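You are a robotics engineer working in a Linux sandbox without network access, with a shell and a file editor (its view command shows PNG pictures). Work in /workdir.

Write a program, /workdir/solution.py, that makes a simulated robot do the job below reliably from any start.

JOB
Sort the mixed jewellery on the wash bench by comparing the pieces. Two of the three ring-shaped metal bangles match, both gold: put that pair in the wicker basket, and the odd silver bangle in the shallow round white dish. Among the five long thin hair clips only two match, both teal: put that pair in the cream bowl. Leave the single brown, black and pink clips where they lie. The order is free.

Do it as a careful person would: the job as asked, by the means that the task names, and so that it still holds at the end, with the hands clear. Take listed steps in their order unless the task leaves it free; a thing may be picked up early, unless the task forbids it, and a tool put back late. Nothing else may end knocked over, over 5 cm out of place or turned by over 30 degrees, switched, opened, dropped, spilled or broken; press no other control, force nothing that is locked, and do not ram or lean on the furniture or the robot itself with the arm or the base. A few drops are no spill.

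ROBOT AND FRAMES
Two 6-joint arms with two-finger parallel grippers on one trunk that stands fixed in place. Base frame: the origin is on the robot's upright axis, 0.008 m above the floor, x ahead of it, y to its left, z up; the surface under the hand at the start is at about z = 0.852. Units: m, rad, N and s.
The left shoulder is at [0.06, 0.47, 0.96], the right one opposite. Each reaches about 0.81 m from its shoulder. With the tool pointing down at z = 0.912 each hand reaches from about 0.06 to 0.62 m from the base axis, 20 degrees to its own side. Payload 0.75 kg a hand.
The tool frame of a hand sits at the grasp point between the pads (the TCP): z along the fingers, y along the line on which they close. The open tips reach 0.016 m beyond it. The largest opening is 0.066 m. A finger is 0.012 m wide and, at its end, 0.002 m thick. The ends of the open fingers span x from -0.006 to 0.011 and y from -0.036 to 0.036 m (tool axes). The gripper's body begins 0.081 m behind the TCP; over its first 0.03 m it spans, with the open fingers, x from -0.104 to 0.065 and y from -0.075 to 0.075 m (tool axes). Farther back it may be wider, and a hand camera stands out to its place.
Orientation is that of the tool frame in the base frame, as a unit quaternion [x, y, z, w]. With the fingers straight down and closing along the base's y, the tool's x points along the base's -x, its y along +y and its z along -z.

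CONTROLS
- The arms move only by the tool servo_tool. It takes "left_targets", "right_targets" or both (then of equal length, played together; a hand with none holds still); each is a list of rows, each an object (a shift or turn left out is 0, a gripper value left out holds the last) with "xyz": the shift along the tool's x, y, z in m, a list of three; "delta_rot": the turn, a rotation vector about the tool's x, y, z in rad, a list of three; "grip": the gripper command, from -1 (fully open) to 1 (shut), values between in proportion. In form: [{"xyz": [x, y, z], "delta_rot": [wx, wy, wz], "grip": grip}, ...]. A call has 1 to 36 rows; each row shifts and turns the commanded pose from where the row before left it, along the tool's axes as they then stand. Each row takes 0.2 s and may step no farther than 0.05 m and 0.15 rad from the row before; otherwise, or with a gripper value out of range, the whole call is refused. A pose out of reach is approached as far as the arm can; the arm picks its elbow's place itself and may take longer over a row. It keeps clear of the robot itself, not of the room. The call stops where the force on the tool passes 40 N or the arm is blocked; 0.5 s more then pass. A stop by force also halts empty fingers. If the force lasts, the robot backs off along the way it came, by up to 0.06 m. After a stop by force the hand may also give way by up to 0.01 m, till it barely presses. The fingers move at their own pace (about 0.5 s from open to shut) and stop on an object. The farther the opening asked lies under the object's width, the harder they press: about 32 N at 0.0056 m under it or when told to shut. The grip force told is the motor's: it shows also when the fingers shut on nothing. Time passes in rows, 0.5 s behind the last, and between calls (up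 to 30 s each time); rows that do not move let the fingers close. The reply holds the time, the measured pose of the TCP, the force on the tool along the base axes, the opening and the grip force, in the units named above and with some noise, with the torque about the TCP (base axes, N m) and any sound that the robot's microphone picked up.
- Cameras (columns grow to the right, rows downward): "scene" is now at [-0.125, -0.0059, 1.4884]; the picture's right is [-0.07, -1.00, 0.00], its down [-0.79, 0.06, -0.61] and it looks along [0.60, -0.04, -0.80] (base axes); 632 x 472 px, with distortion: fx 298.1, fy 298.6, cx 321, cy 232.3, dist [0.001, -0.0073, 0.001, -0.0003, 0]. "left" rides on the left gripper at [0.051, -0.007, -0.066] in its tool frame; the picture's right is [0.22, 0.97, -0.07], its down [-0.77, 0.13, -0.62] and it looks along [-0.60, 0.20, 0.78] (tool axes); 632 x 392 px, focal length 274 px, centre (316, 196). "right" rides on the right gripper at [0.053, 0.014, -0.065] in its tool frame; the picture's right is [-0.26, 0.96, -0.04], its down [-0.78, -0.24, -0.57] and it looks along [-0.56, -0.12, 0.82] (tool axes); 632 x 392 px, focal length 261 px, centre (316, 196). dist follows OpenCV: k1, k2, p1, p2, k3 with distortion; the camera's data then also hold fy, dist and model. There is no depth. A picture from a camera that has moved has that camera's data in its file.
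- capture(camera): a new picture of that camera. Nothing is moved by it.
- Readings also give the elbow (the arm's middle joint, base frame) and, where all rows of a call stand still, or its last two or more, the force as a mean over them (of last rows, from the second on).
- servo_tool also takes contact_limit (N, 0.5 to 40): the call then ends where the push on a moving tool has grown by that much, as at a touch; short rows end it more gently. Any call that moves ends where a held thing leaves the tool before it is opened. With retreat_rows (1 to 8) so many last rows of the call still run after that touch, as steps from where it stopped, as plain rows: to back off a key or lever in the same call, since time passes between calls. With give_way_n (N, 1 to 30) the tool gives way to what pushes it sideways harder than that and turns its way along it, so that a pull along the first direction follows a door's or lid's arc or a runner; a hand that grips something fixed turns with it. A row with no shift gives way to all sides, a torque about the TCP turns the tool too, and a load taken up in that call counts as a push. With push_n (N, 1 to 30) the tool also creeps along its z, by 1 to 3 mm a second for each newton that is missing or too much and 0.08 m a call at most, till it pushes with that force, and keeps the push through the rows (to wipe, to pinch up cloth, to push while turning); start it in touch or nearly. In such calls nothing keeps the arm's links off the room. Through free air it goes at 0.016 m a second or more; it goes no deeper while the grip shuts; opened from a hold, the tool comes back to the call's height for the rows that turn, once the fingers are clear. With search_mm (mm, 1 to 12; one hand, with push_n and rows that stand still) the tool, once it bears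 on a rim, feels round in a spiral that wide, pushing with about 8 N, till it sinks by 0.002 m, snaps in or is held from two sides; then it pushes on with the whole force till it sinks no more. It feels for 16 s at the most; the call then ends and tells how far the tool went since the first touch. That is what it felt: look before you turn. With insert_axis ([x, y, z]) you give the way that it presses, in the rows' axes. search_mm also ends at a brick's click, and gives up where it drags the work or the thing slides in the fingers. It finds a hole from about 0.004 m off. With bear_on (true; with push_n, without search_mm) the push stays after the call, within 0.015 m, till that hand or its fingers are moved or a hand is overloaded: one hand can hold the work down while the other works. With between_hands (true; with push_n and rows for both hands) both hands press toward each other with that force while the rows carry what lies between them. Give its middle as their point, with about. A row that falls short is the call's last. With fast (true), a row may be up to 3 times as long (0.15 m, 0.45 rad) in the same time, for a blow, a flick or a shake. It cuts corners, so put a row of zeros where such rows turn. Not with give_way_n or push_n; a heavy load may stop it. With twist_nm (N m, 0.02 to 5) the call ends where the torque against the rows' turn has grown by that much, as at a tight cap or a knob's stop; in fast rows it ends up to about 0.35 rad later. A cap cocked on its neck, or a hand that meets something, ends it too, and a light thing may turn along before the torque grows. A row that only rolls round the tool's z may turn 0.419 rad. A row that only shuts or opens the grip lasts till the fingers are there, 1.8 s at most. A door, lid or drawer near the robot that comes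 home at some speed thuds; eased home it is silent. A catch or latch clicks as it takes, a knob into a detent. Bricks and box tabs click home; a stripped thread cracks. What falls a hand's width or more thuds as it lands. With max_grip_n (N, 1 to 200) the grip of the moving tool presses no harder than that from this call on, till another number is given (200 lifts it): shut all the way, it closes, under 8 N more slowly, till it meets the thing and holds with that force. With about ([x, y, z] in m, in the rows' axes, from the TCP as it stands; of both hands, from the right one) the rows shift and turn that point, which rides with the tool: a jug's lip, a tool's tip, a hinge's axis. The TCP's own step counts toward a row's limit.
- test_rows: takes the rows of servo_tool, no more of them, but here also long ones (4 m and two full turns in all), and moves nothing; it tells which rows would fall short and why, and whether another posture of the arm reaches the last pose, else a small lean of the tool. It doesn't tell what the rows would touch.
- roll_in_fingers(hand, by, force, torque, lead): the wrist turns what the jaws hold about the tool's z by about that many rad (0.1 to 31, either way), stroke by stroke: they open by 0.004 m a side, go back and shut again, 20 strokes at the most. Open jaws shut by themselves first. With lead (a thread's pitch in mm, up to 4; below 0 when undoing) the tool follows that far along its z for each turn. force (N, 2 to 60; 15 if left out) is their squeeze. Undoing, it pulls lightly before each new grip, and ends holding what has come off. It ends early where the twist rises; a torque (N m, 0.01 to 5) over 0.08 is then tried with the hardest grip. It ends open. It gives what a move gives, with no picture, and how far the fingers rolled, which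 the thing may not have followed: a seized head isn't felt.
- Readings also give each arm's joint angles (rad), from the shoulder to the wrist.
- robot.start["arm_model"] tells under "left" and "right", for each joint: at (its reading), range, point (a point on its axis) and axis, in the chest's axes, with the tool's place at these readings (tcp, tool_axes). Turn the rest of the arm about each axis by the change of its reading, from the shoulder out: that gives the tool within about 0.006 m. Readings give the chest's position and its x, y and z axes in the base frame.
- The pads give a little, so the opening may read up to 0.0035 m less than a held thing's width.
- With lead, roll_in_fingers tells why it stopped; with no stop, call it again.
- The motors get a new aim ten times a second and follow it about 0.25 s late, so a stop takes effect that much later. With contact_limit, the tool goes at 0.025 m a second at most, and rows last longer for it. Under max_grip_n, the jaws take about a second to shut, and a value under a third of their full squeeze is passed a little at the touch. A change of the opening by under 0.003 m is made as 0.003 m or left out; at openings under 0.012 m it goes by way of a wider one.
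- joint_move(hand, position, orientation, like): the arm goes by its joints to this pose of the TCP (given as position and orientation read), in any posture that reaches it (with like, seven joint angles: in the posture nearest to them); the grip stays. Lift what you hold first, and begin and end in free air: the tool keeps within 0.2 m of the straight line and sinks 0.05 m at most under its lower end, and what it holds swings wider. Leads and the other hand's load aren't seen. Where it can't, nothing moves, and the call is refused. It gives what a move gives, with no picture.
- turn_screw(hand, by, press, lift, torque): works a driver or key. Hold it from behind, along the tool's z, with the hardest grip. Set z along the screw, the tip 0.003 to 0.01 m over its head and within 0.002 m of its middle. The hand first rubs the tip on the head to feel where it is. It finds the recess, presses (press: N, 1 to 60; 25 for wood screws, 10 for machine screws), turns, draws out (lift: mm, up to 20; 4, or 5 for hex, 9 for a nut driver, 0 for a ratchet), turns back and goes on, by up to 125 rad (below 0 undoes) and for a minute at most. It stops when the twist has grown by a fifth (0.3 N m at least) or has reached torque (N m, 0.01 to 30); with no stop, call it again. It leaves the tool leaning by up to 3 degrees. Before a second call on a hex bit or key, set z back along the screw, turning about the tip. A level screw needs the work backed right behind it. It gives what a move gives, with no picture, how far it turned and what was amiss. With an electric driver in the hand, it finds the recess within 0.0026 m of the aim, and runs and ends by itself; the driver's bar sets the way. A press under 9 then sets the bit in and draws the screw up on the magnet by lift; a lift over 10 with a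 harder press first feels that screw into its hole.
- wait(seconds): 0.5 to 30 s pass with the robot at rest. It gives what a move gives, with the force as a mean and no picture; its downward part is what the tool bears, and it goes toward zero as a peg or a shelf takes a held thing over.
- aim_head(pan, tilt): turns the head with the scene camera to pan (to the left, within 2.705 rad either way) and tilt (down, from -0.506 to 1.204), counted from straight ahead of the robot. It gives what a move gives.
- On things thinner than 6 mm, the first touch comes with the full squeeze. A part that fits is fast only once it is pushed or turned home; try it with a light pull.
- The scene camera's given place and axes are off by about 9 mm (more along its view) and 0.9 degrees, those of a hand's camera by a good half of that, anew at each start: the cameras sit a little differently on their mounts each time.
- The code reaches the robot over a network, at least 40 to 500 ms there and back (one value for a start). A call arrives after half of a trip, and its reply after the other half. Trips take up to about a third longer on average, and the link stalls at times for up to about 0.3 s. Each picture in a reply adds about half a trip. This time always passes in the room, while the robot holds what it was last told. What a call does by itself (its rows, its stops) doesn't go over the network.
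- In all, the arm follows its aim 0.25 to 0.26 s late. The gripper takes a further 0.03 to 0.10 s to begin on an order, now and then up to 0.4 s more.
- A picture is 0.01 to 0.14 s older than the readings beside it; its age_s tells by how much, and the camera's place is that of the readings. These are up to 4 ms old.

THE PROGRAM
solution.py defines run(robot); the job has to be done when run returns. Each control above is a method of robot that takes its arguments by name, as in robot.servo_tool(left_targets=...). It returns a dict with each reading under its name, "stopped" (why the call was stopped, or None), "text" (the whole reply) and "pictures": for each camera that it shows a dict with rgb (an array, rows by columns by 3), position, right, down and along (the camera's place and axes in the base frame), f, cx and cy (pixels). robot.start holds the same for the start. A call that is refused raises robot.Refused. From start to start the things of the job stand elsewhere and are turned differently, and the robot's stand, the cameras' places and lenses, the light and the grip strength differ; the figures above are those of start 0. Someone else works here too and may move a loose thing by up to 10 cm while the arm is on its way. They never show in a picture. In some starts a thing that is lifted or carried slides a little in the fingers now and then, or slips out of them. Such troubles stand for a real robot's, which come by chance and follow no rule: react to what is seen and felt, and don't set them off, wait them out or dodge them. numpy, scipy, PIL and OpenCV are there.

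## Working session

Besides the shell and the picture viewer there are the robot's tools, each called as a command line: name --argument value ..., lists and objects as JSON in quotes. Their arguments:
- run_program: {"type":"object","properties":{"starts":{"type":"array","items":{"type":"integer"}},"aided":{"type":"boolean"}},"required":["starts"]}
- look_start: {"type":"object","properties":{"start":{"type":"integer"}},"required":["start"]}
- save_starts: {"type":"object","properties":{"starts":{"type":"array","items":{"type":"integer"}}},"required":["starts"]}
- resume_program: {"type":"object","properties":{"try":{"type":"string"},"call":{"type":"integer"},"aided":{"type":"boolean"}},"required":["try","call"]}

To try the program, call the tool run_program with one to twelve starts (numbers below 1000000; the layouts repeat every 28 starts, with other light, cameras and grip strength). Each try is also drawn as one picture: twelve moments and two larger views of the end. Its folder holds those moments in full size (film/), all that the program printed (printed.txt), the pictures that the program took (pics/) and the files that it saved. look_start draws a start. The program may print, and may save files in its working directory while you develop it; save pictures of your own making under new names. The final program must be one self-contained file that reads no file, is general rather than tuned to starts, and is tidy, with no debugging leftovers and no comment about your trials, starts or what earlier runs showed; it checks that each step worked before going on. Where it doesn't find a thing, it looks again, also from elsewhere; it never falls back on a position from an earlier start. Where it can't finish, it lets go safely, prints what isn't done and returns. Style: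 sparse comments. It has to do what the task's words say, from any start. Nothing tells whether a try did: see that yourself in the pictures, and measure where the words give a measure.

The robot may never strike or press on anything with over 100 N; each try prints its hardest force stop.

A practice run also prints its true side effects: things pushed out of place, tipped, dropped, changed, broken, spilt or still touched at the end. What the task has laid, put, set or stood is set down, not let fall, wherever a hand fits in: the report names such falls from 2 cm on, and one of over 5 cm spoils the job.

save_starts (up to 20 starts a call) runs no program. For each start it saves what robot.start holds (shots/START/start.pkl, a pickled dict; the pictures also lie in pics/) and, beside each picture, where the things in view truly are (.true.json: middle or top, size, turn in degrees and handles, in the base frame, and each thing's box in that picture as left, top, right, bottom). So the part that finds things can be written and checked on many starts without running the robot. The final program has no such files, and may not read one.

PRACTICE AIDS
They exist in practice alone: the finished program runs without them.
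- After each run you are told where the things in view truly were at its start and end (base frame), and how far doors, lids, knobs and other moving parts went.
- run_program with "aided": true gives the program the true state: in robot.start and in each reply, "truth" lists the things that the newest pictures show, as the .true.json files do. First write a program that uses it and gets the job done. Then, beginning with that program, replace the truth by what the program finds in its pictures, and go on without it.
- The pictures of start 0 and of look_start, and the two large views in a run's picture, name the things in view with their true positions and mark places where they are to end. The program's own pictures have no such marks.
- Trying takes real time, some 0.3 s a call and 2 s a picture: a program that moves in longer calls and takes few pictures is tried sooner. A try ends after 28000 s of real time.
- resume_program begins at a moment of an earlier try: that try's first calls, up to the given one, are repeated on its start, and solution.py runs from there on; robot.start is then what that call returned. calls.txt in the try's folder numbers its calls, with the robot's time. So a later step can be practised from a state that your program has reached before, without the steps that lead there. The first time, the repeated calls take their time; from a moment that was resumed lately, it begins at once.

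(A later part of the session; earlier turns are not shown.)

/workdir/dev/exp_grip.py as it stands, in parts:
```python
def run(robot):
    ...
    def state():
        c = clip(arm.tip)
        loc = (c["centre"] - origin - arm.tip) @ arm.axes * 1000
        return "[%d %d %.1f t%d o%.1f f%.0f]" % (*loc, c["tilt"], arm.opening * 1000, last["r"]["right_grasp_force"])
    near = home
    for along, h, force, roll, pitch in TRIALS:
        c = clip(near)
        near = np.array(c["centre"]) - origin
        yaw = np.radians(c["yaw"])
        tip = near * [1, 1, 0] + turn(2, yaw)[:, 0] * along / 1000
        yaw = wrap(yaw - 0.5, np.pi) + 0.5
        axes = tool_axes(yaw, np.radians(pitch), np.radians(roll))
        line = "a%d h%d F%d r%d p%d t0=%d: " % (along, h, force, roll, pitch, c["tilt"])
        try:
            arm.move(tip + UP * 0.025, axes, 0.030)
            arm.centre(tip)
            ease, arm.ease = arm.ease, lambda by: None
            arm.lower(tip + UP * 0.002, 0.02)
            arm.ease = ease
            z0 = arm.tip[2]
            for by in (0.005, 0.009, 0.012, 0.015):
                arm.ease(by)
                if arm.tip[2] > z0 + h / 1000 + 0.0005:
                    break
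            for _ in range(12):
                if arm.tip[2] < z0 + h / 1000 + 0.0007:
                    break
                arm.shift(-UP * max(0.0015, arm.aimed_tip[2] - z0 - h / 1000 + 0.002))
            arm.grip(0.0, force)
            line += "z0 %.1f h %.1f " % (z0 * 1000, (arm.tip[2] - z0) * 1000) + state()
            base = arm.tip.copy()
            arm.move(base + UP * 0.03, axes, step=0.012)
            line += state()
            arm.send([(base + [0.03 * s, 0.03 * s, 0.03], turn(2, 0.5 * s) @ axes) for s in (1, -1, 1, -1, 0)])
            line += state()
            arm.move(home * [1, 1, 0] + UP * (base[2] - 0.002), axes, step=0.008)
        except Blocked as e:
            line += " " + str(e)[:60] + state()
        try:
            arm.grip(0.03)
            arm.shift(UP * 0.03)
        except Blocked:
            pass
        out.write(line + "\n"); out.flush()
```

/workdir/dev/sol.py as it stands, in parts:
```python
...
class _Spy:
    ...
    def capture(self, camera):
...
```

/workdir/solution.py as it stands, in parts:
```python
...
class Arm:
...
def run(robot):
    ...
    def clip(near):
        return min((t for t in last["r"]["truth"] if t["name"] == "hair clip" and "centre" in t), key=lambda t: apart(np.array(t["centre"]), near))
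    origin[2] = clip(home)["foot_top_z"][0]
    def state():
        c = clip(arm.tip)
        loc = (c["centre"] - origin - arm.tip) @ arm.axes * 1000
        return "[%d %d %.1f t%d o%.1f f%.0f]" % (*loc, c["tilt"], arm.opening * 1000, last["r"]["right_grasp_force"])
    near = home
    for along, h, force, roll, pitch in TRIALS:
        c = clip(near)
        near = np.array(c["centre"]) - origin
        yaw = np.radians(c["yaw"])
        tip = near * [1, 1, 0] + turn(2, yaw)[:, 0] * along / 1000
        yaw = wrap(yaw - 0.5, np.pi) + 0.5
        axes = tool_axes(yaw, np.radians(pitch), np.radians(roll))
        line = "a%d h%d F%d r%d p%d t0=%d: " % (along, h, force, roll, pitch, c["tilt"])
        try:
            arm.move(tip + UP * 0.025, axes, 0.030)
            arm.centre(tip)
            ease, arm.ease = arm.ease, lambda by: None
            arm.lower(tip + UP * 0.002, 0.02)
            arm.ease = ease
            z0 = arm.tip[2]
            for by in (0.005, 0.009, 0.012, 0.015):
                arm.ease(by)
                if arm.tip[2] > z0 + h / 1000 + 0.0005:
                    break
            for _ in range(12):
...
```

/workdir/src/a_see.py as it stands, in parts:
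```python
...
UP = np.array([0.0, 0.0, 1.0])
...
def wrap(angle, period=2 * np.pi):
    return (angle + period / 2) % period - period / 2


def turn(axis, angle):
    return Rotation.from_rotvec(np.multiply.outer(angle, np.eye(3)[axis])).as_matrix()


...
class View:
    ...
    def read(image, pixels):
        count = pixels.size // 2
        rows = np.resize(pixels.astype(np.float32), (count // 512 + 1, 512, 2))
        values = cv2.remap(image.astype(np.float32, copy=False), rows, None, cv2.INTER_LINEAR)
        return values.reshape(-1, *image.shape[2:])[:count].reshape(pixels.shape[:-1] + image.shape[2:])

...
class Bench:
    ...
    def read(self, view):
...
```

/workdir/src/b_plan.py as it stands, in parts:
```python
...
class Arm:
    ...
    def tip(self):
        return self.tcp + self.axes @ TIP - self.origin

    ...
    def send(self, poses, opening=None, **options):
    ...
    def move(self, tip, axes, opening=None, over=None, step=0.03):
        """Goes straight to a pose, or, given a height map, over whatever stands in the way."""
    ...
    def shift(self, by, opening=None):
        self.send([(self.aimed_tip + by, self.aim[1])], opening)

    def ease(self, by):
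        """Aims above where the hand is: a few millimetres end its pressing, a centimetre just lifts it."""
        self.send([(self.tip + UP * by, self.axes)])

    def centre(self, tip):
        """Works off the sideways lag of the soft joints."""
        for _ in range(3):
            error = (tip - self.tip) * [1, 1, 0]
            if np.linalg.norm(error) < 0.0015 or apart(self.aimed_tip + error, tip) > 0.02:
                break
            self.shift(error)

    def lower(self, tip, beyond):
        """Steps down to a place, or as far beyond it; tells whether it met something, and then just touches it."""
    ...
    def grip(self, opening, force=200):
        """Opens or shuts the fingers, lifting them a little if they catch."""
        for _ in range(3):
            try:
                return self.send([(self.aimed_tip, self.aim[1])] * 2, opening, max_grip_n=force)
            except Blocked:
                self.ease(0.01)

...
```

```bash
cd /workdir && cat runs/012_start11/exp.txt
```

```text
a10 h0 F200 r0 p0 t0=0: z0 -0.1 h 0.9 [-11 2 -2.1 t5 o12.2 f31][-12 4 -1.6 t6 o12.2 f31][-12 4 -1.0 t5 o12.2 f31]
a10 h2 F200 r0 p0 t0=0: z0 0.3 h 4.4 [-20 3 1.2 t5 o11.7 f31] stopped in row 2 (right hand): the held thing left the tool;[-22 6 24.4 t0 o0.0 f24]
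a10 h4 F200 r0 p0 t0=0: z0 -0.1 h 4.4 [-16 3 1.9 t2 o11.7 f31] stopped in row 3 (right hand): the held thing left the tool;[-17 17 22.6 t0 o0.0 f24]
a0 h0 F200 r0 p0 t0=0: z0 -0.0 h 0.6 [0 3 -1.4 t3 o12.2 f31][0 4 -1.6 t4 o12.2 f31] stopped in row 19 (right hand): the held thing left the tool[18 15 30.5 t0 o0.0 f24]
a0 h2 F200 r0 p0 t0=0: z0 11.8 h 0.5 [-8 0 10.0 t0 o0.0 f24][-12 1 30.6 t0 o0.0 f24][-9 2 42.2 t0 o0.0 f24]
a0 h4 F200 r0 p0 t0=0: z0 -0.0 h 4.5 [-11 3 2.2 t2 o11.7 f31] stopped in row 3 (right hand): the held thing left the tool;[-12 3 22.1 t0 o0.0 f24]
a-10 h0 F200 r0 p0 t0=0: z0 -0.2 h 0.4 [14 3 -2.2 t5 o12.2 f31][14 5 -2.6 t5 o12.2 f31][14 5 -2.5 t5 o12.2 f30]
a-10 h2 F200 r0 p0 t0=0: z0 -0.0 h 3.6 [0 4 1.6 t4 o11.7 f31] stopped in row 2 (right hand): the held thing left the tool;[-4 18 23.6 t0 o0.0 f23]
a-10 h4 F200 r0 p0 t0=0: z0 -0.3 h 4.4 [3 4 2.2 t3 o11.7 f30] stopped in row 3 (right hand): the held thing left the tool;[1 17 21.2 t0 o0.0 f24]
a-19 h0 F200 r0 p0 t0=0: z0 -0.1 h -0.5 [21 4 -2.9 t4 o12.2 f31][21 5 -3.1 t4 o12.2 f31][21 4 -2.0 t5 o12.2 f32]
a-19 h2 F200 r0 p0 t0=0: z0 -0.0 h 2.5 [11 4 0.7 t3 o11.7 f31] stopped in row 3 (right hand): the held thing left the tool;[9 18 20.2 t0 o0.0 f23]
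a-19 h4 F200 r0 p0 t0=0: z0 -0.2 h 4.4 [13 4 2.4 t3 o11.7 f31] stopped in row 3 (right hand): the held thing left the tool;[12 11 22.0 t0 o0.0 f24]
a10 h0 F8 r0 p0 t0=0: z0 -0.0 h -0.4 [-14 3 -3.6 t4 o12.6 f9][-14 3 -4.2 t3 o12.6 f9][-13 3 -3.7 t4 o12.6 f9]
a10 h2 F8 r0 p0 t0=0: z0 -0.0 h 1.4 [-11 2 -0.6 t4 o12.6 f9][-10 3 -0.3 t3 o12.4 f8] stopped in row 7 (right hand): the held thing left the tool;[-19 8 27.9 t0 o0.0 f19]
a10 h4 F8 r0 p0 t0=0: z0 -0.1 h 3.6 [-7 3 1.5 t3 o12.4 f8] stopped in row 3 (right hand): the held thing left the tool;[-7 3 18.3 t0 o0.0 f12]
a0 h0 F8 r0 p0 t0=0: z0 0.0 h -0.4 [-1 3 -2.3 t3 o12.6 f9][0 4 -2.4 t4 o12.6 f8][0 3 -2.6 t4 o12.6 f8]
a0 h2 F8 r0 p0 t0=0: z0 -0.1 h 2.1 [-2 3 0.0 t2 o12.6 f10][-2 4 -0.4 t4 o12.4 f9] stopped in row 6 (right hand): the held thing left the tool;[0 1 24.8 t0 o0.0 f24]
a0 h4 F8 r0 p0 t0=0: z0 -0.0 h 3.7 [-8 3 1.5 t4 o12.4 f8] stopped in row 3 (right hand): the held thing left the tool;[-11 5 23.3 t0 o0.0 f8]
a-10 h0 F8 r0 p0 t0=0: z0 -0.2 h 0.2 [7 3 -2.1 t3 o12.6 f8][7 4 -2.9 t4 o12.6 f8][7 4 -2.7 t4 o12.6 f8]
a-10 h2 F8 r0 p0 t0=0: z0 -0.1 h 0.5 [4 4 -1.6 t5 o12.6 f10][4 4 -2.6 t5 o12.6 f9][4 4 -2.5 t4 o12.6 f9]
a-10 h4 F8 r0 p0 t0=0: z0 -0.1 h 3.0 [5 4 0.9 t4 o12.4 f8] stopped in row 3 (right hand): the held thing left the tool;[3 6 21.4 t0 o0.0 f20]
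a-19 h0 F8 r0 p0 t0=0: z0 -0.0 h 1.6 [14 4 -1.4 t4 o12.6 f8][14 5 -1.6 t4 o12.6 f9][14 5 -1.5 t5 o12.6 f8]
a-19 h2 F8 r0 p0 t0=0: z0 0.0 h 1.2 [11 4 -0.5 t4 o12.6 f9][10 5 -0.9 t4 o12.6 f9][11 5 -1.3 t5 o12.6 f9]
a-19 h4 F8 r0 p0 t0=0: z0 0.1 h 4.0 [15 4 2.2 t3 o12.2 f9] stopped in row 3 (right hand): the held thing left the tool;[13 4 22.0 t0 o0.0 f18]
a8 h0 F200 r-12 p0 t0=0: z0 0.9 h 1.2 [-9 2 -1.2 t16 o11.7 f31] stopped in row 3 (right hand): the held thing left the tool;[-10 1 21.0 t0 o0.0 f24]
a8 h3 F200 r-12 p0 t0=0: z0 0.8 h 2.9 [-10 3 0.5 t15 o11.7 f31] stopped in row 3 (right hand): the held thing left the tool;[-9 2 23.8 t0 o0.0 f24]
a-8 h0 F200 r-12 p0 t0=0: z0 0.8 h -0.5 [4 3 -1.8 t14 o12.0 f31][4 4 -2.1 t15 o12.0 f31] stopped in row 4 (right hand): the held thing left the tool;[23 5 31.2 t0 o0.0 f24]
a-8 h3 F200 r-12 p0 t0=0: z0 13.8 h 3.8 [6 -4 15.2 t0 o0.0 f24][2 -7 36.1 t0 o0.0 f24][6 -9 46.1 t0 o0.0 f24]
a-19 h0 F200 r-12 p0 t0=0: z0 0.6 h 1.3 [6 5 -1.9 t14 o11.7 f32][7 9 21.2 t2 o0.0 f0] stopped in row 1 (right hand): the held thing left the tool;[6 12 23.9 t0 o0.0 f24]
a-19 h3 F200 r-12 p0 t0=0: z0 0.4 h 3.9 [13 5 1.8 t15 o11.7 f31] stopped in row 4 (right hand): the held thing left the tool;[13 3 24.3 t0 o0.0 f24]
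```

```bash
cd /workdir && python3 - <<'E'
s=open('dev/exp_grip.py').read()
a=s.index("            base = arm.tip.copy()"); b=s.index("            arm.move(home * [1, 1, 0]")
s=s[:a]+'''            base = arm.tip.copy()
            arm.ease(0.008)
            for k in range(5):
                line += " z%.1f" % ((arm.tip[2] - z0) * 1000) + state()
                if k == 2 and PIC and arm.opening > 0.005:
                    robot.capture(camera="right")
                arm.shift(UP * 0.004)
            arm.send([(base + [0.03 * s, 0.03 * s, 0.025], turn(2, 0.5 * s) @ axes) for s in (1, -1, 1, -1, 0)])
            line += state()
'''+s[b:]
open('dev/exp_grip2.py','w').write(s)
E
(cat src/a_see.py src/b_plan.py | grep -v '# DEV'; echo 'CLIPAT=[0.368,-0.302,0]; PIC=True
TRIALS=[(0,4,F,0,0) for F in (200,8,4,2,1)]+[(0,2,F,0,0) for F in (4,2,1)]+[(0,6,F,0,0) for F in (200,2)]+[(-30,4,F,0,0) for F in (200,8,2)]+[(-24,3,F,0,0) for F in (200,8,2)]+[(0,0,F,-12,0) for F in (4,2)]'; cat dev/exp_grip2.py) > solution.py; python3 -m py_compile solution.py
```

```text
(no output)
```

run_program --starts '[11]' --aided true

```text
start 11: the program ran to its end; ended at 478 s after 442 calls; force stops 0; side effects: the hand isn't clear of hair clip; picture: runs/013_start11/film.png
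truly, at the start (base frame, m): bangle middle [0.431, 0.194, 0.867], turned -109.0 degrees; guest basket top [0.374, 0.06, 0.867], turned 6.0 degrees; bangle middle [0.297, 0.27, 0.867], turned -134.0 degrees; hair clip middle [0.511, -0.198, 0.863], turned 28.0 degrees; salts bowl top [0.377, -0.131, 0.866], turned -158.0 degrees; hair clip middle [0.368, -0.302, 0.863], turned -135.0 degrees; bangle middle [0.506, -0.118, 0.867], turned -85.0 degrees; spare soap dish top [0.557, 0.079, 0.866], turned -94.0 degrees; hair clip middle [0.356, -0.438, 0.863], turned 165.0 degrees; hair clip middle [0.417, 0.412, 0.863], turned 81.0 degrees; hair clip middle [0.268, -0.148, 0.863], turned 111.0 degrees; hair clip jaw middle [0.269, -0.151, 0.871], turned to -0.0 degrees (shut 0.0, open 19.0); salts bowl middle [0.377, -0.131, 0.889], turned -158.0 degrees; guest basket middle [0.374, 0.06, 0.886], turned 6.0 degrees; hair clip jaw middle [0.37, -0.3, 0.871], turned to -0.0 degrees (shut 0.0, open 19.0); hair clip jaw middle [0.509, -0.2, 0.871], turned to -0.0 degrees (shut 0.0, open 19.0)
truly, at the end (base frame, m): bangle middle [0.431, 0.194, 0.867], turned -109.0 degrees; guest basket top [0.374, 0.06, 0.867], turned 6.0 degrees; bangle middle [0.297, 0.27, 0.867], turned -134.0 degrees; hair clip middle [0.511, -0.198, 0.863], turned 28.0 degrees; salts bowl top [0.377, -0.131, 0.866], turned -158.0 degrees; hair clip middle [0.37, -0.289, 0.868], turned -164.0 degrees; bangle middle [0.506, -0.118, 0.867], turned -85.0 degrees; spare soap dish top [0.557, 0.079, 0.866], turned -94.0 degrees; hair clip middle [0.356, -0.438, 0.863], turned 165.0 degrees; hair clip middle [0.417, 0.412, 0.863], turned 81.0 degrees; hair clip middle [0.268, -0.148, 0.863], turned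 111.0 degrees; hair clip jaw middle [0.375, -0.295, 0.868], turned to -0.0 degrees (shut 0.0, open 19.0); hair clip jaw middle [0.359, -0.438, 0.871], turned to -0.0 degrees (shut 0.0, open 19.0); salts bowl middle [0.377, -0.131, 0.889], turned -158.0 degrees; hair clip jaw middle [0.509, -0.2, 0.871], turned to -0.0 degrees (shut 0.0, open 19.0); hair clip jaw middle [0.269, -0.151, 0.871], turned to -0.0 degrees (shut 0.0, open 19.0)
truly, parts that move: hair clip jaw turns from 0 (shut) to 19 (open) degrees: -0 at the start, -0 to -0 on the way, -0 at the end; hair clip jaw turns from 0 (shut) to 19 (open) degrees: -0 at the start, -0 to -0 on the way, -0 at the end; hair clip jaw turns from 0 (shut) to 19 (open) degrees: -0 at the start, -0 to -0 on the way, -0 at the end; hair clip jaw turns from 0 (shut) to 19 (open) degrees: -0 at the start, -0 to -0 on the way, -0 at the end; hair clip jaw turns from 0 (shut) to 19 (open) degrees: -0 at the start, -0 to -0 on the way, -0 at the end; hair clip jaw turns from 0 (shut) to 19 (open) degrees: -0 at the start, -0 to -0 on the way, -0 at the end; hair clip jaw turns from 0 (shut) to 19 (open) degrees: -0 at the start, -0 to -0 on the way, -0 at the end; hair clip jaw turns from 0 (shut) to 19 (open) degrees: -0 at the start, -0 to -0 on the way, -0 at the end
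```

```bash
cd /workdir && sed 's/stopped in //; s/(right hand): the held thing left the tool;\?/LEFT/' runs/013_start11/exp.txt
```

```text
a0 h4 F200 r0 p0 t0=0: z0 -0.0 h 4.4 [0 3 2.4 t4 o11.7 f31] z5.8[0 3 2.8 t5 o12.0 f30] z8.2[0 4 5.3 t6 o11.7 f30] row 1 LEFT[-2 12 9.7 t0 o0.0 f24]
a0 h4 F8 r0 p0 t0=0: z0 -0.1 h 3.1 [-3 4 0.9 t4 o12.4 f8] z3.5[-5 4 1.2 t3 o12.4 f8] z6.8[-5 4 4.4 t3 o12.4 f8] z9.8[-5 4 7.4 t3 o12.4 f8] row 1 LEFT[-4 6 13.3 t0 o0.0 f20]
a0 h4 F4 r0 p0 t0=0: z0 0.2 h 2.7 [-9 3 0.6 t3 o12.6 f4] z3.3[-9 3 -0.1 t3 o12.6 f5] z5.0[-10 4 -0.4 t3 o12.6 f5] z8.7[-9 4 0.3 t3 o12.6 f5] z12.2[-9 4 -0.2 t3 o12.6 f6] z16.6[-10 4 0.2 t3 o12.6 f5] row 29 LEFT[-6 8 26.5 t0 o0.0 f0]
a0 h4 F2 r0 p0 t0=0: z0 0.1 h 3.0 [-7 4 0.9 t4 o12.6 f3] z5.2[-9 4 2.9 t3 o12.9 f4] z7.3[-9 4 4.9 t3 o12.6 f4] z10.3[-9 4 7.9 t0 o12.6 f3] row 1 LEFT[-10 4 12.3 t0 o0.0 f0]
a0 h4 F1 r0 p0 t0=0: z0 -0.0 h 1.7 [-7 4 -0.6 t3 o12.9 f3] z3.8[-10 4 1.2 t3 o12.9 f3] z5.0[-10 3 2.3 t2 o12.9 f3] z8.3[-11 5 5.5 t1 o12.9 f3] row 1 LEFT[-11 5 10.2 t0 o0.0 f0]
a0 h2 F4 r0 p0 t0=0: z0 -0.0 h 4.4 [-11 4 1.8 t2 o12.4 f4] z5.7[-13 4 2.7 t3 o12.6 f6] z7.7[-14 4 4.6 t2 o12.6 f5] row 1 LEFT[-14 5 8.6 t0 o0.0 f4]
a0 h2 F2 r0 p0 t0=0: z0 -0.1 h 0.5 [-4 4 -1.7 t4 o12.9 f3] z1.6[-4 3 -1.6 t4 o12.9 f3] z2.0[-4 4 -2.3 t4 o12.9 f4] z6.1[-4 4 -2.2 t4 o12.9 f3] z10.7[-4 4 -1.6 t4 o12.9 f3] z14.6[-4 4 -1.7 t4 o12.9 f4][-3 4 -1.7 t4 o12.9 f3]
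a0 h2 F1 r0 p0 t0=0: z0 0.1 h 0.9 [-3 3 -2.1 t5 o12.9 f3] z1.9[-3 3 -2.2 t5 o12.9 f3] z2.1[-3 3 -2.0 t5 o12.9 f3] z5.3[-3 4 -1.8 t5 o12.9 f3] z9.6[-3 3 -1.5 t5 o12.9 f4] z14.3[-3 4 -1.8 t5 o12.9 f4] row 18 LEFT[33 -2 19.7 t90 o0.0 f0]
a0 h6 F200 r0 p0 t0=90: z0 12.2 h 4.7 [-4 0 9.9 t90 o0.0 f24] z4.9[-8 0 9.8 t90 o0.0 f24] z7.0[-9 0 11.8 t90 o0.0 f25] z10.3[-9 1 15.1 t90 o0.0 f25] z14.5[-9 1 19.3 t90 o0.0 f24] z19.0[-10 0 23.8 t90 o0.0 f24][-6 1 35.5 t90 o0.0 f24]
a0 h6 F2 r0 p0 t0=90: z0 0.2 h 5.6 [-8 7 -1.4 t90 o12.0 f3] z6.2[-7 7 -2.0 t92 o11.7 f3] z7.8[-7 8 -1.4 t92 o11.7 f3] z12.0[-8 8 -1.2 t92 o11.7 f2] z16.6[-8 8 -1.6 t92 o11.7 f2] z19.8[-7 8 -1.4 t92 o11.7 f2][-8 8 -1.5 t92 o11.7 f2]
a-30 h4 F200 r0 p0 t0=90: z0 12.5 h 3.6 [29 0 9.6 t90 o0.0 f24] z4.1[26 0 10.5 t90 o0.0 f24] z5.0[25 0 11.5 t90 o0.0 f24] z7.0[24 0 13.7 t90 o0.0 f24] z10.9[25 0 17.6 t90 o0.0 f24] z15.5[24 0 22.2 t90 o0.0 f24][28 0 36.1 t90 o0.0 f25]
a-30 h4 F8 r0 p0 t0=90: z0 12.4 h 4.2 [30 -1 9.8 t90 o0.2 f0] z6.3[27 -1 12.4 t90 o0.2 f0] z6.7[26 -1 13.0 t90 o0.2 f0] z8.9[26 -1 15.2 t90 o0.2 f0] z12.4[26 -1 18.8 t90 o0.2 f0] z16.7[26 -1 23.0 t90 o0.2 f0][29 0 36.5 t90 o0.2 f0]
a-30 h4 F2 r0 p0 t0=90: z0 12.8 h 1.7 [25 0 8.2 t90 o0.9 f0] z3.2[22 0 10.0 t90 o0.9 f0] z4.1[21 0 11.0 t90 o0.9 f0] z6.4[21 0 13.4 t90 o0.9 f0] z9.7[20 0 16.7 t90 o0.9 f0] z14.1[21 0 21.1 t90 o0.9 f0][22 1 33.2 t90 o0.9 f0]
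a-24 h3 F200 r0 p0 t0=90: z0 0.0 h 2.6 [17 8 -4.9 t94 o12.6 f32] z3.5[17 9 -4.6 t94 o12.6 f31] z5.7[17 8 -4.3 t94 o12.6 f31] z7.7[17 9 -5.2 t94 o12.6 f31] z12.1[16 9 -4.9 t94 o12.6 f31] z15.8[17 9 -4.3 t94 o12.6 f31][15 9 -4.9 t94 o12.4 f31]
a-24 h3 F8 r0 p0 t0=90: z0 12.4 h 2.9 [25 0 8.3 t90 o0.0 f24] z3.8[21 0 9.7 t90 o0.0 f24] z3.9[20 0 9.8 t90 o0.0 f24] z8.0[20 0 14.0 t90 o0.0 f24] z11.7[21 0 17.7 t90 o0.0 f24] z15.6[21 0 21.5 t90 o0.0 f24][23 1 33.9 t90 o0.0 f24]
a-24 h3 F2 r0 p0 t0=90: z0 12.4 h 4.0 [21 -1 9.8 t90 o0.0 f5] z4.9[19 0 10.9 t90 o0.0 f5] z6.0[18 0 12.2 t90 o0.0 f5] z8.6[18 0 14.8 t90 o0.0 f6] z12.4[18 0 18.6 t90 o0.0 f5] z16.7[18 0 22.9 t90 o0.0 f5][20 0 35.5 t90 o0.0 f5]
a0 h0 F4 r-12 p0 t0=90: z0 0.7 h 1.8 [-7 7 -3.0 t91 o13.1 f6] z2.3[-7 7 -2.7 t93 o13.1 f6] z5.1[-7 7 -2.9 t100 o12.4 f3] z8.9[-7 8 -2.9 t100 o12.4 f3] z12.8[-7 8 -3.1 t100 o12.4 f3] z16.5[-7 9 -3.3 t100 o12.4 f4][-7 8 -2.6 t99 o12.4 f3]
a0 h0 F2 r-12 p0 t0=90: z0 0.7 h -1.5 [-2 8 -9.3 t107 o12.4 f4] z-0.5[-2 8 -9.3 t107 o12.4 f3] z-0.2[-1 8 -8.9 t107 o12.4 f4] z3.9[-1 8 -8.9 t107 o12.4 f3] z7.9[-2 8 -8.9 t107 o12.4 f4] z11.4[-1 8 -9.3 t107 o12.4 f4][-2 8 -9.3 t106 o12.4 f4]
```

```bash
cd /workdir && python3 - <<'E'
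s=open('dev/exp_grip.py').read()
a=s.index("            for by in (0.005"); b=s.index("            arm.move(home * [1, 1, 0]")
s=s[:a]+'''            if z0 > 0.008:
                arm.shift(UP * 0.03)
                continue
            arm.ease(0.004)
            arm.grip(0.017)
            ease, arm.ease = arm.ease, lambda by: None
            arm.lower(arm.tip - UP * 0.002, 0.008)
            arm.ease = ease
            z0 = arm.tip[2]
            arm.ease(-0.002)
            arm.grip(0.0, force)
            line += "z0 %.1f h %.1f " % (z0 * 1000, (arm.tip[2] - z0) * 1000) + state()
            base = arm.tip.copy()
            arm.move(base + UP * 0.025, axes, step=0.012)
            line += state()
            for k in range(5):
                arm.send([(base + [0.02 * s, 0.02 * s, 0.022], turn(2, 0.5 * s) @ axes) for s in (1, -1, 1, -1, 0)])
                line += " " + ",".join(state().split()[2:5:2])
'''+s[b:]
s=s.replace('yaw = wrap(yaw - 0.5, np.pi) + 0.5','yaw = wrap(yaw - YAW0, np.pi) + YAW0').replace("axes, 0.030)","axes, 0.04)")
open('dev/exp_grip3.py','w').write(s)
E
(cat src/a_see.py src/b_plan.py | grep -v '# DEV'; echo 'CLIPAT=[0.36,-0.365,0]; YAW0=-0.8
TRIALS=[(0,0,F,r,p) for r,p in ((0,0),(0,0),(0,20),(8,0),(-8,0),(16,0),(-16,0)) for F in (200,12,5)]'; cat dev/exp_grip3.py) > solution.py; python3 -m py_compile solution.py
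```

```text
(no output)
```

run_program --starts '[17,10]' --aided true

```text
start 17: the program ran to its end; ended at 1067 s after 541 calls; force stops 0; side effects: hair clip was let fall 2 cm into its place; picture: runs/014_start17/film.png
truly, at the start (base frame, m): bangle middle [0.491, 0.28, 0.867], turned -89.0 degrees; guest basket top [0.395, 0.122, 0.867], turned 175.0 degrees; bangle middle [0.353, 0.285, 0.867], turned -68.0 degrees; hair clip middle [0.535, -0.23, 0.863], turned 19.0 degrees; salts bowl top [0.433, -0.144, 0.866], turned 80.0 degrees; hair clip middle [0.357, -0.359, 0.863], turned 113.0 degrees; bangle middle [0.553, -0.115, 0.867], turned -26.0 degrees; spare soap dish top [0.603, 0.049, 0.866], turned -74.0 degrees; hair clip middle [0.481, -0.328, 0.863], turned -154.0 degrees; hair clip middle [0.459, 0.412, 0.863], turned 30.0 degrees; hair clip middle [0.313, -0.14, 0.863], turned 86.0 degrees; hair clip jaw middle [0.313, -0.143, 0.87], turned to -0.0 degrees (shut 0.0, open 19.0); salts bowl middle [0.433, -0.144, 0.885], turned 80.0 degrees; hair clip jaw middle [0.358, -0.362, 0.87], turned to -0.0 degrees (shut 0.0, open 19.0); hair clip jaw middle [0.532, -0.231, 0.87], turned to -0.0 degrees (shut 0.0, open 19.0); hair clip jaw middle [0.483, -0.327, 0.87], turned to -0.0 degrees (shut 0.0, open 19.0)
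truly, at the end (base frame, m): bangle middle [0.491, 0.28, 0.867], turned -89.0 degrees; guest basket top [0.395, 0.122, 0.867], turned 175.0 degrees; bangle middle [0.353, 0.285, 0.867], turned -68.0 degrees; hair clip middle [0.535, -0.23, 0.863], turned 19.0 degrees; salts bowl top [0.433, -0.144, 0.866], turned 80.0 degrees; hair clip middle [0.418, -0.337, 0.863], turned 118.0 degrees; bangle middle [0.553, -0.115, 0.867], turned -26.0 degrees; spare soap dish top [0.603, 0.049, 0.866], turned -74.0 degrees; hair clip middle [0.481, -0.328, 0.863], turned -154.0 degrees; hair clip middle [0.459, 0.412, 0.863], turned 30.0 degrees; hair clip middle [0.313, -0.14, 0.863], turned 86.0 degrees; hair clip jaw middle [0.419, -0.339, 0.87], turned to -0.0 degrees (shut 0.0, open 19.0); hair clip jaw middle [0.483, -0.327, 0.87], turned to -0.0 degrees (shut 0.0, open 19.0); hair clip jaw middle [0.532, -0.231, 0.87], turned to -0.0 degrees (shut 0.0, open 19.0); pot lid middle [0.58, -0.317, 0.9], turned -91.0 degrees; hand balm pot middle [0.58, -0.317, 0.881], turned -91.0 degrees
truly, parts that move: hair clip jaw turns from 0 (shut) to 19 (open) degrees: -0 at the start, -0 to -0 on the way, -0 at the end; hair clip jaw turns from 0 (shut) to 19 (open) degrees: -0 at the start, -0 to -0 on the way, -0 at the end; hair clip jaw turns from 0 (shut) to 19 (open) degrees: -0 at the start, -0 to -0 on the way, -0 at the end; hair clip jaw turns from 0 (shut) to 19 (open) degrees: -0 at the start, -0 to -0 on the way, -0 at the end; hair clip jaw turns from 0 (shut) to 19 (open) degrees: -0 at the start, -0 to -0 on the way, -0 at the end; hand lotion pump slides from 0 (shut) to 13 (open) mm: -0 at the start, -0 to -0 on the way, -0 at the end; hair clip jaw turns from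 0 (shut) to 19 (open) degrees: -0 at the start, -0 to -0 on the way, -0 at the end; hair clip jaw turns from 0 (shut) to 19 (open) degrees: -0 at the start, -0 to -0 on the way, -0 at the end

start 10: the program ran to its end; ended at 1162 s after 576 calls; force stops 0; side effects: hair clip was pushed out of place; picture: runs/014_start10/film.png
truly, at the start (base frame, m): bangle middle [0.433, 0.281, 0.873], turned -145.0 degrees; guest basket top [0.398, 0.086, 0.873], turned 1.0 degrees; bangle middle [0.319, 0.266, 0.873], turned -38.0 degrees; hair clip middle [0.533, -0.199, 0.869], turned -66.0 degrees; salts bowl top [0.441, -0.131, 0.872], turned -105.0 degrees; hair clip middle [0.375, -0.231, 0.869], turned 80.0 degrees; bangle middle [0.544, -0.083, 0.873], turned 85.0 degrees; spare soap dish top [0.607, 0.08, 0.872], turned -93.0 degrees; hair clip middle [0.363, -0.376, 0.869], turned 103.0 degrees; hair clip middle [0.468, 0.453, 0.869], turned 134.0 degrees; hair clip middle [0.345, -0.14, 0.869], turned 72.0 degrees; hair clip jaw middle [0.344, -0.143, 0.876], turned to -0.0 degrees (shut 0.0, open 19.0); guest basket middle [0.398, 0.086, 0.892], turned 1.0 degrees; salts bowl middle [0.441, -0.131, 0.894], turned -105.0 degrees; hair clip jaw middle [0.374, -0.234, 0.876], turned to -0.0 degrees (shut 0.0, open 19.0); hair clip jaw middle [0.532, -0.197, 0.876], turned to -0.0 degrees (shut 0.0, open 19.0)
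truly, at the end (base frame, m): bangle middle [0.433, 0.281, 0.873], turned -145.0 degrees; guest basket top [0.398, 0.086, 0.873], turned 1.0 degrees; bangle middle [0.319, 0.266, 0.873], turned -38.0 degrees; salts bowl top [0.441, -0.131, 0.872], turned -105.0 degrees; hair clip middle [0.375, -0.231, 0.869], turned 80.0 degrees; bangle middle [0.544, -0.083, 0.873], turned 85.0 degrees; spare soap dish top [0.607, 0.08, 0.872], turned -93.0 degrees; hair clip middle [0.348, -0.39, 0.869], turned 26.0 degrees; hair clip middle [0.468, 0.453, 0.869], turned 134.0 degrees; hair clip middle [0.345, -0.14, 0.869], turned 72.0 degrees; hair clip jaw middle [0.345, -0.391, 0.876], turned to -0.0 degrees (shut 0.0, open 19.0); hair clip jaw middle [0.374, -0.234, 0.876], turned to -0.0 degrees (shut 0.0, open 19.0); hair clip jaw middle [0.344, -0.143, 0.876], turned to -0.0 degrees (shut 0.0, open 19.0); hair clip jaw middle [0.532, -0.197, 0.876], turned to -0.0 degrees (shut 0.0, open 19.0); pot lid middle [0.603, -0.275, 0.91], turned -86.0 degrees; hand balm pot middle [0.603, -0.275, 0.889], turned -86.0 degrees
truly, parts that move: hair clip jaw turns from 0 (shut) to 19 (open) degrees: -0 at the start, -0 to -0 on the way, -0 at the end; hair clip jaw turns from 0 (shut) to 19 (open) degrees: -0 at the start, -0 to -0 on the way, -0 at the end; hair clip jaw turns from 0 (shut) to 19 (open) degrees: -0 at the start, -0 to -0 on the way, -0 at the end; hair clip jaw turns from 0 (shut) to 19 (open) degrees: -0 at the start, -0 to -0 on the way, -0 at the end; hair clip jaw turns from 0 (shut) to 19 (open) degrees: -0 at the start, -0 to -0 on the way, -0 at the end; hair clip jaw turns from 0 (shut) to 19 (open) degrees: -0 at the start, -0 to -0 on the way, -0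 at the end; hair clip jaw turns from 0 (shut) to 19 (open) degrees: -0 at the start, -0 to -0 on the way, -0 at the end; hair clip jaw turns from 0 (shut) to 19 (open) degrees: -0 at the start, -0 to -0 on the way, -0 at the end
```

```bash
cd /workdir && for s in 17 10; do sed 's/stopped in //; s/(right hand): the held thing left the tool;\?/LEFT/' runs/014_start$s/exp.txt; done
```

```text
a0 h0 F200 r0 p0 t0=0: z0 0.9 h 0.5 [72 -17 0.6 t0 o0.0 f19][70 -12 18.7 t0 o0.0 f20] 22.4,o0.0 23.2,o0.0 23.1,o0.0 24.3,o0.0 24.4,o0.0
a0 h0 F12 r0 p0 t0=0: z0 1.1 h 0.3 [0 2 -0.5 t2 o10.9 f12][-1 3 -1.1 t2 o10.9 f12] -0.6,o10.9 -0.8,o10.9 -0.9,o10.9 0.1,o10.9 row 11 LEFT[11 12 19.1 t0 o0.0 f4]
a0 h0 F5 r0 p0 t0=0: z0 1.1 h 0.1 [-1 2 -0.7 t0 o11.2 f3][-3 2 -0.7 t3 o11.2 f4] -0.6,o11.2 -1.3,o11.2 -0.8,o11.2 0.4,o11.2 row 12 LEFT[9 12 17.5 t0 o0.0 f14]
a0 h0 F200 r0 p0 t0=0: z0 1.1 h 0.2 [-2 3 -0.6 t1 o10.5 f25][-2 3 -0.6 t2 o10.5 f25] -0.5,o10.5 0.0,o10.5 0.2,o10.5 row 18 LEFT[-7 -13 18.1 t90 o0.0 f17]
a0 h0 F12 r0 p0 t0=90: z0 0.9 h 0.3 [0 -1 -4.8 t88 o10.5 f13][-1 0 -5.2 t91 o10.5 f13] -5.3,o10.1 -4.5,o10.1 -4.2,o10.1 -4.8,o10.1 -4.8,o10.1
a0 h0 F5 r0 p0 t0=90: z0 0.8 h 0.2 [0 -3 -5.0 t90 o17.8 f3][1 -2 10.4 t90 o1.8 f0] 15.9,o0.0 17.5,o0.0 17.3,o0.0 16.1,o0.0 17.3,o0.0
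a0 h0 F200 r0 p20 t0=90: z0 -1.9 h 0.4 [-2 4 -7.1 t90 o10.1 f25][-3 3 -6.9 t92 o10.1 f25] -6.9,o10.1 -6.7,o9.8 -6.8,o9.8 -4.8,o9.5 -4.3,o9.5
a0 h0 F12 r0 p20 t0=90: z0 -1.9 h 0.1 [-2 4 -7.2 t89 o10.5 f11][-3 4 -6.8 t91 o10.5 f11] -6.4,o10.1 -5.6,o10.1 -5.7,o10.1 -5.8,o10.1 -4.8,o9.8
a0 h0 F5 r0 p20 t0=90: z0 -1.8 h -0.1 [-2 1 -7.5 t90 o15.7 f5][2 3 -4.9 t91 o10.9 f6] -4.9,o10.9 -4.8,o10.9 -4.8,o10.9 -4.8,o10.9 -4.8,o10.9
a0 h0 F200 r8 p0 t0=90: z0 1.7 h 0.0 [0 -1 -5.1 t98 o10.1 f25][-1 -2 -5.5 t101 o10.1 f25] -5.0,o10.1 -4.9,o10.1 -5.5,o10.1 -5.4,o10.1 -5.6,o10.1
a0 h0 F12 r8 p0 t0=90: z0 1.5 h 0.3 [0 -2 -4.9 t96 o10.5 f12][0 -2 -4.9 t99 o10.5 f12] -5.5,o10.5 -4.8,o10.5 -5.2,o10.5 -4.8,o10.1 -4.6,o10.1
a0 h0 F5 r8 p0 t0=90: z0 2.2 h -0.4 [0 -2 -5.0 t96 o10.5 f10][-1 -1 -5.3 t99 o10.5 f10] -4.8,o10.5 -4.3,o10.5 -5.1,o10.5 -4.4,o10.1 -5.0,o10.5
a0 h0 F200 r-8 p0 t0=90: z0 2.4 h 0.0 [0 0 -3.7 t81 o9.8 f25][-2 0 -4.3 t84 o9.8 f25] -4.3,o9.8 -4.1,o9.8 -4.1,o9.8 -3.3,o9.8 -3.8,o9.8
a0 h0 F12 r-8 p0 t0=90: z0 2.4 h 0.3 [0 -1 -3.6 t79 o10.1 f13][-1 0 -4.0 t82 o10.1 f13] -4.4,o10.1 -4.1,o10.1 -3.6,o10.1 -4.3,o10.1 -3.7,o10.1
a0 h0 F5 r-8 p0 t0=90: z0 2.5 h -0.1 [-1 -3 -4.2 t90 o16.8 f4][-1 0 -1.0 t80 o10.5 f9] -0.8,o10.5 -0.7,o10.1 -1.1,o10.1 -0.4,o10.1 -0.9,o10.1
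a0 h0 F200 r16 p0 t0=90: z0 3.7 h -0.1 [1 -1 -5.1 t104 o10.1 f25][0 -2 -5.0 t107 o10.1 f25] -5.5,o10.1 -5.2,o10.1 -5.0,o10.1 -5.5,o10.1 -5.2,o10.1
a0 h0 F12 r16 p0 t0=0: z0 8.2 h 1.2 [-1 3 7.7 t1 o10.5 f12] row 3 LEFT[-2 8 27.9 t0 o0.0 f4]
a0 h0 F5 r16 p0 t0=0: z0 3.4 h -0.0 [0 1 0.1 t14 o10.9 f11][0 1 0.2 t17 o10.9 f11] 1.2,o10.9 1.3,o10.9 row 23 LEFT[15 7 16.7 t0 o0.0 f3]
a0 h0 F200 r-16 p0 t0=0: z0 4.0 h 1.3 [-1 3 2.5 t18 o10.1 f25][-3 3 2.5 t14 o10.1 f25] 2.3,o10.1 2.0,o10.1 2.9,o10.1 2.6,o10.1 row 4 LEFT[-10 -19 22.1 t0 o0.0 f19]
a0 h0 F12 r-16 p0 t0=0: z0 4.9 h 1.0 [0 1 2.5 t18 o10.9 f12][-2 2 2.1 t14 o10.9 f12] 2.1,o10.9 2.3,o10.9 1.6,o10.9 row 4 LEFT[-8 -10 25.3 t0 o0.0 f1]
a0 h0 F200 r0 p0 t0=0: z0 0.4 h 0.1 [0 -1 -1.5 t0 o12.1 f25][0 0 -1.8 t4 o12.1 f25] -1.6,o12.1 -1.3,o12.1 -1.4,o12.1 -1.1,o12.1 -1.2,o12.1
a0 h0 F12 r0 p0 t0=0: z0 0.2 h 0.4 [-1 0 -1.4 t0 o12.5 f9][-1 0 -1.3 t4 o12.5 f8] -1.2,o12.3 -1.4,o12.3 -1.3,o12.3 -1.9,o12.3 -1.2,o12.3
a0 h0 F5 r0 p0 t0=0: z0 0.3 h 0.3 [0 -1 -1.4 t0 o13.9 f4][0 -1 -1.4 t4 o12.5 f5] -1.8,o12.5 -1.1,o12.5 -1.1,o12.5 -1.6,o12.5 -1.2,o12.5
a0 h0 F200 r0 p0 t0=0: z0 0.2 h 0.2 [0 0 -1.5 t0 o12.1 f25][0 0 -1.4 t4 o12.1 f25] -1.0,o12.1 -1.3,o12.1 -1.2,o12.1 -1.8,o12.1 -1.7,o12.1
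a0 h0 F12 r0 p0 t0=0: z0 0.2 h 0.5 [0 0 -1.3 t0 o12.5 f9][0 0 -1.5 t4 o12.5 f9] -1.0,o12.3 -1.2,o12.3 -1.4,o12.3 -1.2,o12.3 -1.1,o12.3
a0 h0 F5 r0 p0 t0=0: z0 0.3 h 0.4 [0 0 -1.4 t0 o14.1 f3][0 0 13.8 t0 o0.0 f10] 20.2,o0.0 20.7,o0.0 20.5,o0.0 20.3,o0.0 20.0,o0.0
a0 h0 F200 r0 p20 t0=0: z0 0.5 h 0.3 [-1 1 -0.7 t0 o12.1 f25][-1 1 -0.7 t3 o12.1 f25] -0.5,o12.1 -0.9,o12.1 -0.4,o12.1 -0.2,o12.1 -0.6,o12.1
a0 h0 F12 r0 p20 t0=0: z0 0.2 h 0.2 [-1 0 -1.0 t1 o12.8 f8][-2 1 -0.9 t3 o12.5 f9] -0.7,o12.3 -0.5,o12.3 -0.7,o12.3 -0.5,o12.3 -0.9,o12.3
a0 h0 F5 r0 p20 t0=0: z0 0.1 h 0.3 [-1 1 -1.0 t0 o13.9 f4][-1 1 -0.8 t4 o12.5 f5] -1.0,o12.5 -1.0,o12.5 -0.8,o12.5 -0.2,o12.5 -0.1,o12.5
a0 h0 F200 r8 p0 t0=0: z0 0.7 h 0.2 [0 0 -2.0 t9 o12.1 f25][0 0 -2.2 t12 o12.1 f25] -2.1,o12.1 -2.4,o12.1 -1.7,o12.1 -2.5,o12.1 -1.8,o12.1
a0 h0 F12 r8 p0 t0=0: z0 1.1 h -0.1 [-1 0 -2.0 t9 o12.3 f12][-1 0 -1.7 t12 o12.3 f11] -2.6,o12.3 -2.3,o12.3 -2.0,o12.3 -2.8,o12.3 -2.4,o12.3
a0 h0 F5 r8 p0 t0=0: z0 0.8 h 0.1 [-1 0 -2.1 t8 o12.5 f6][-1 0 -1.8 t11 o12.5 f6] -2.3,o12.5 -1.9,o12.5 -2.1,o12.5 -1.9,o12.5 -2.3,o12.5
a0 h0 F200 r-8 p0 t0=0: z0 2.2 h 0.5 [0 0 -0.2 t9 o12.1 f25][0 0 -0.3 t6 o12.1 f25] -0.2,o12.1 -0.5,o12.1 -0.2,o12.1 -0.0,o12.1 0.2,o12.1
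a0 h0 F12 r-8 p0 t0=0: z0 2.5 h -0.1 [0 1 -0.4 t7 o12.5 f10][0 1 -0.7 t5 o12.3 f10] -0.5,o12.3 -0.0,o12.3 0.0,o12.3 -0.5,o12.3 0.5,o12.3
a0 h0 F5 r-8 p0 t0=0: z0 2.1 h 0.1 [-1 0 0.2 t6 o12.8 f4][-1 1 0.3 t5 o12.5 f4] -0.6,o12.5 -0.5,o12.5 0.2,o12.5 0.2,o12.5 -0.5,o12.5
a0 h0 F200 r16 p0 t0=0: z0 1.6 h 0.2 [0 -1 -2.0 t19 o12.1 f24][0 0 -2.2 t21 o12.1 f25] -2.3,o12.1 -2.6,o12.1 -2.3,o12.1 -2.3,o12.1 -1.9,o12.1
a0 h0 F12 r16 p0 t0=0: z0 1.6 h -0.1 [0 0 -2.4 t18 o12.3 f11][-1 0 -2.7 t19 o12.3 f11] -2.1,o12.3 -2.1,o12.3 -2.0,o12.3 -2.3,o12.3 -2.9,o12.3
a0 h0 F5 r16 p0 t0=0: z0 2.2 h -0.4 [-2 -1 -2.1 t18 o12.5 f5][-2 0 -2.0 t19 o12.5 f5] -2.6,o12.5 -2.8,o12.5 -2.7,o12.5 -2.3,o12.5 -2.4,o12.5
a0 h0 F200 r-16 p0 t0=0: z0 3.8 h 1.1 [-2 4 1.9 t16 o12.1 f24][-3 2 1.8 t15 o12.1 f24] 1.6,o12.1 1.0,o12.1 0.8,o12.1 0.9,o12.1 0.8,o12.1
a0 h0 F12 r-16 p0 t0=0: z0 12.1 h 11.0 [-7 42 39.9 t0 o0.0 f19][-73 4 62.9 t0 o0.0 f19] 63.0,o0.0 64.9,o0.0 63.6,o0.0 64.0,o0.0 64.0,o0.0
a0 h0 F5 r-16 p0 t0=0: z0 18.1 h 11.8 [-8 41 46.9 t0 o0.0 f14][-72 3 73.5 t0 o0.0 f14] 70.9,o0.0 71.0,o0.0 70.4,o0.0 70.4,o0.0 70.7,o0.0
```

```bash
cd /workdir && python3 - <<'E'
s=open('dev/exp_grip3.py').read()
s=s.replace('''            arm.ease(-0.002)
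            arm.grip(0.0, force)
''','''            if h == 0:
                arm.ease(-0.002)
            else:
                arm.ease(0.003)
                arm.grip(0.0, 4)
                line += state()
                ease, arm.ease = arm.ease, lambda by: None
                arm.lower(arm.tip - UP * 0.002, 0.008)
                arm.ease = ease
                arm.shift(-UP * 0.002)
                line += "P%.0f " % arm.push
            arm.grip(0.0, force)
''')
s=s.replace('''            for k in range(5):
                arm.send([(base + [0.02 * s, 0.02 * s, 0.022], turn(2, 0.5 * s) @ axes) for s in (1, -1, 1, -1, 0)])
''','''            for k in range(8):
                if h == 2:
                    arm.send([(arm.aimed_tip, axes)] * 30)
                elif h == 3:
                    arm.send([(base + [0.02 * s, 0.02 * s, 0.022], turn(2, 0.5 * s) @ axes) for s in np.sin(np.arange(1, 37) * 2 * np.pi / 36) * 0.6])
                elif h == 4:
                    arm.send([(base + [0.0, 0.06 * s, 0.022], axes) for s in (1, -1, 1, -1, 1, -1, 1, -1, 1, -1, 0)])
                else:
                    arm.send([(base + [0.02 * s, 0.02 * s, 0.022], turn(2, 0.5 * s) @ axes) for s in (1, -1, 1, -1, 0)])
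''')
s=s.replace('''            arm.centre(tip)
''','''            tip = tip + (np.array(clip(near)["centre"]) - near) * [1, 1, 0]
            arm.move(tip + UP * 0.025, axes, 0.04)
            arm.centre(tip)
''').replace("near = np.array(c","near = np.array(c")
s=s.replace('''            arm.shift(UP * 0.03)
        except Blocked:
            pass''','''            arm.shift(UP * 0.03)
            near = arm.tip
        except Blocked:
            pass''')
open('dev/exp_grip4.py','w').write(s)
E
(cat src/a_see.py src/b_plan.py | grep -v '# DEV'; echo 'CLIPAT=[0.36,-0.365,0]; YAW0=-0.8
TRIALS=[(0,2,200,0,0),(0,3,200,0,0),(0,3,12,0,0),(0,4,200,0,0),(-5,1,200,0,0),(-5,1,12,0,0),(0,1,200,0,0),(0,1,200,16,0),(0,1,200,-16,0),(0,1,200,0,28),(12,1,200,0,0),(-18,1,200,0,0)]'; cat dev/exp_grip4.py) > solution.py; python3 -m py_compile solution.py
```

```text
(no output)
```

run_program --starts '[17]' --aided true

```text
start 17: the program ran to its end; ended at 789 s after 418 calls; force stops 0; side effects: the hand isn't clear of hair clip; picture: runs/015_start17/film.png
truly, at the start (base frame, m): bangle middle [0.491, 0.28, 0.867], turned -89.0 degrees; guest basket top [0.395, 0.122, 0.867], turned 175.0 degrees; bangle middle [0.353, 0.285, 0.867], turned -68.0 degrees; hair clip middle [0.535, -0.23, 0.863], turned 19.0 degrees; salts bowl top [0.433, -0.144, 0.866], turned 80.0 degrees; hair clip middle [0.357, -0.359, 0.863], turned 113.0 degrees; bangle middle [0.553, -0.115, 0.867], turned -26.0 degrees; spare soap dish top [0.603, 0.049, 0.866], turned -74.0 degrees; hair clip middle [0.481, -0.328, 0.863], turned -154.0 degrees; hair clip middle [0.459, 0.412, 0.863], turned 30.0 degrees; hair clip middle [0.313, -0.14, 0.863], turned 86.0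 degrees; hair clip jaw middle [0.313, -0.143, 0.87], turned to -0.0 degrees (shut 0.0, open 19.0); salts bowl middle [0.433, -0.144, 0.885], turned 80.0 degrees; hair clip jaw middle [0.358, -0.362, 0.87], turned to -0.0 degrees (shut 0.0, open 19.0); hair clip jaw middle [0.532, -0.231, 0.87], turned to -0.0 degrees (shut 0.0, open 19.0); hair clip jaw middle [0.483, -0.327, 0.87], turned to -0.0 degrees (shut 0.0, open 19.0)
truly, at the end (base frame, m): bangle middle [0.491, 0.28, 0.867], turned -89.0 degrees; guest basket top [0.395, 0.122, 0.867], turned 175.0 degrees; bangle middle [0.353, 0.285, 0.867], turned -68.0 degrees; hair clip middle [0.535, -0.23, 0.863], turned 19.0 degrees; salts bowl top [0.433, -0.144, 0.866], turned 80.0 degrees; hair clip middle [0.347, -0.357, 0.863], turned 152.0 degrees; bangle middle [0.553, -0.115, 0.867], turned -26.0 degrees; spare soap dish top [0.603, 0.049, 0.866], turned -74.0 degrees; hair clip middle [0.499, -0.318, 0.863], turned -157.0 degrees; hair clip middle [0.459, 0.412, 0.863], turned 30.0 degrees; hair clip middle [0.313, -0.14, 0.863], turned 86.0 degrees; hair clip jaw middle [0.349, -0.359, 0.87], turned to -0.0 degrees (shut 0.0, open 19.0); hair clip jaw middle [0.501, -0.317, 0.87], turned to -0.0 degrees (shut 0.0, open 19.0); hair clip jaw middle [0.532, -0.231, 0.87], turned to -0.0 degrees (shut 0.0, open 19.0); pot lid middle [0.58, -0.317, 0.9], turned -91.0 degrees; hand balm pot middle [0.58, -0.317, 0.881], turned -91.0 degrees
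truly, parts that move: hair clip jaw turns from 0 (shut) to 19 (open) degrees: -0 at the start, -0 to -0 on the way, -0 at the end; hair clip jaw turns from 0 (shut) to 19 (open) degrees: -0 at the start, -0 to -0 on the way, -0 at the end; hair clip jaw turns from 0 (shut) to 19 (open) degrees: -0 at the start, -0 to -0 on the way, -0 at the end; hair clip jaw turns from 0 (shut) to 19 (open) degrees: -0 at the start, -0 to -0 on the way, -0 at the end; hair clip jaw turns from 0 (shut) to 19 (open) degrees: -0 at the start, -0 to -0 on the way, -0 at the end; hand lotion pump slides from 0 (shut) to 13 (open) mm: -0 at the start, -0 to -0 on the way, -0 at the end; hair clip jaw turns from 0 (shut) to 19 (open) degrees: -0 at the start, -0 to -0 on the way, -0 at the end; hair clip jaw turns from 0 (shut) to 19 (open) degrees: -0 at the start, -0 to -0 on the way, -0 at the end
```

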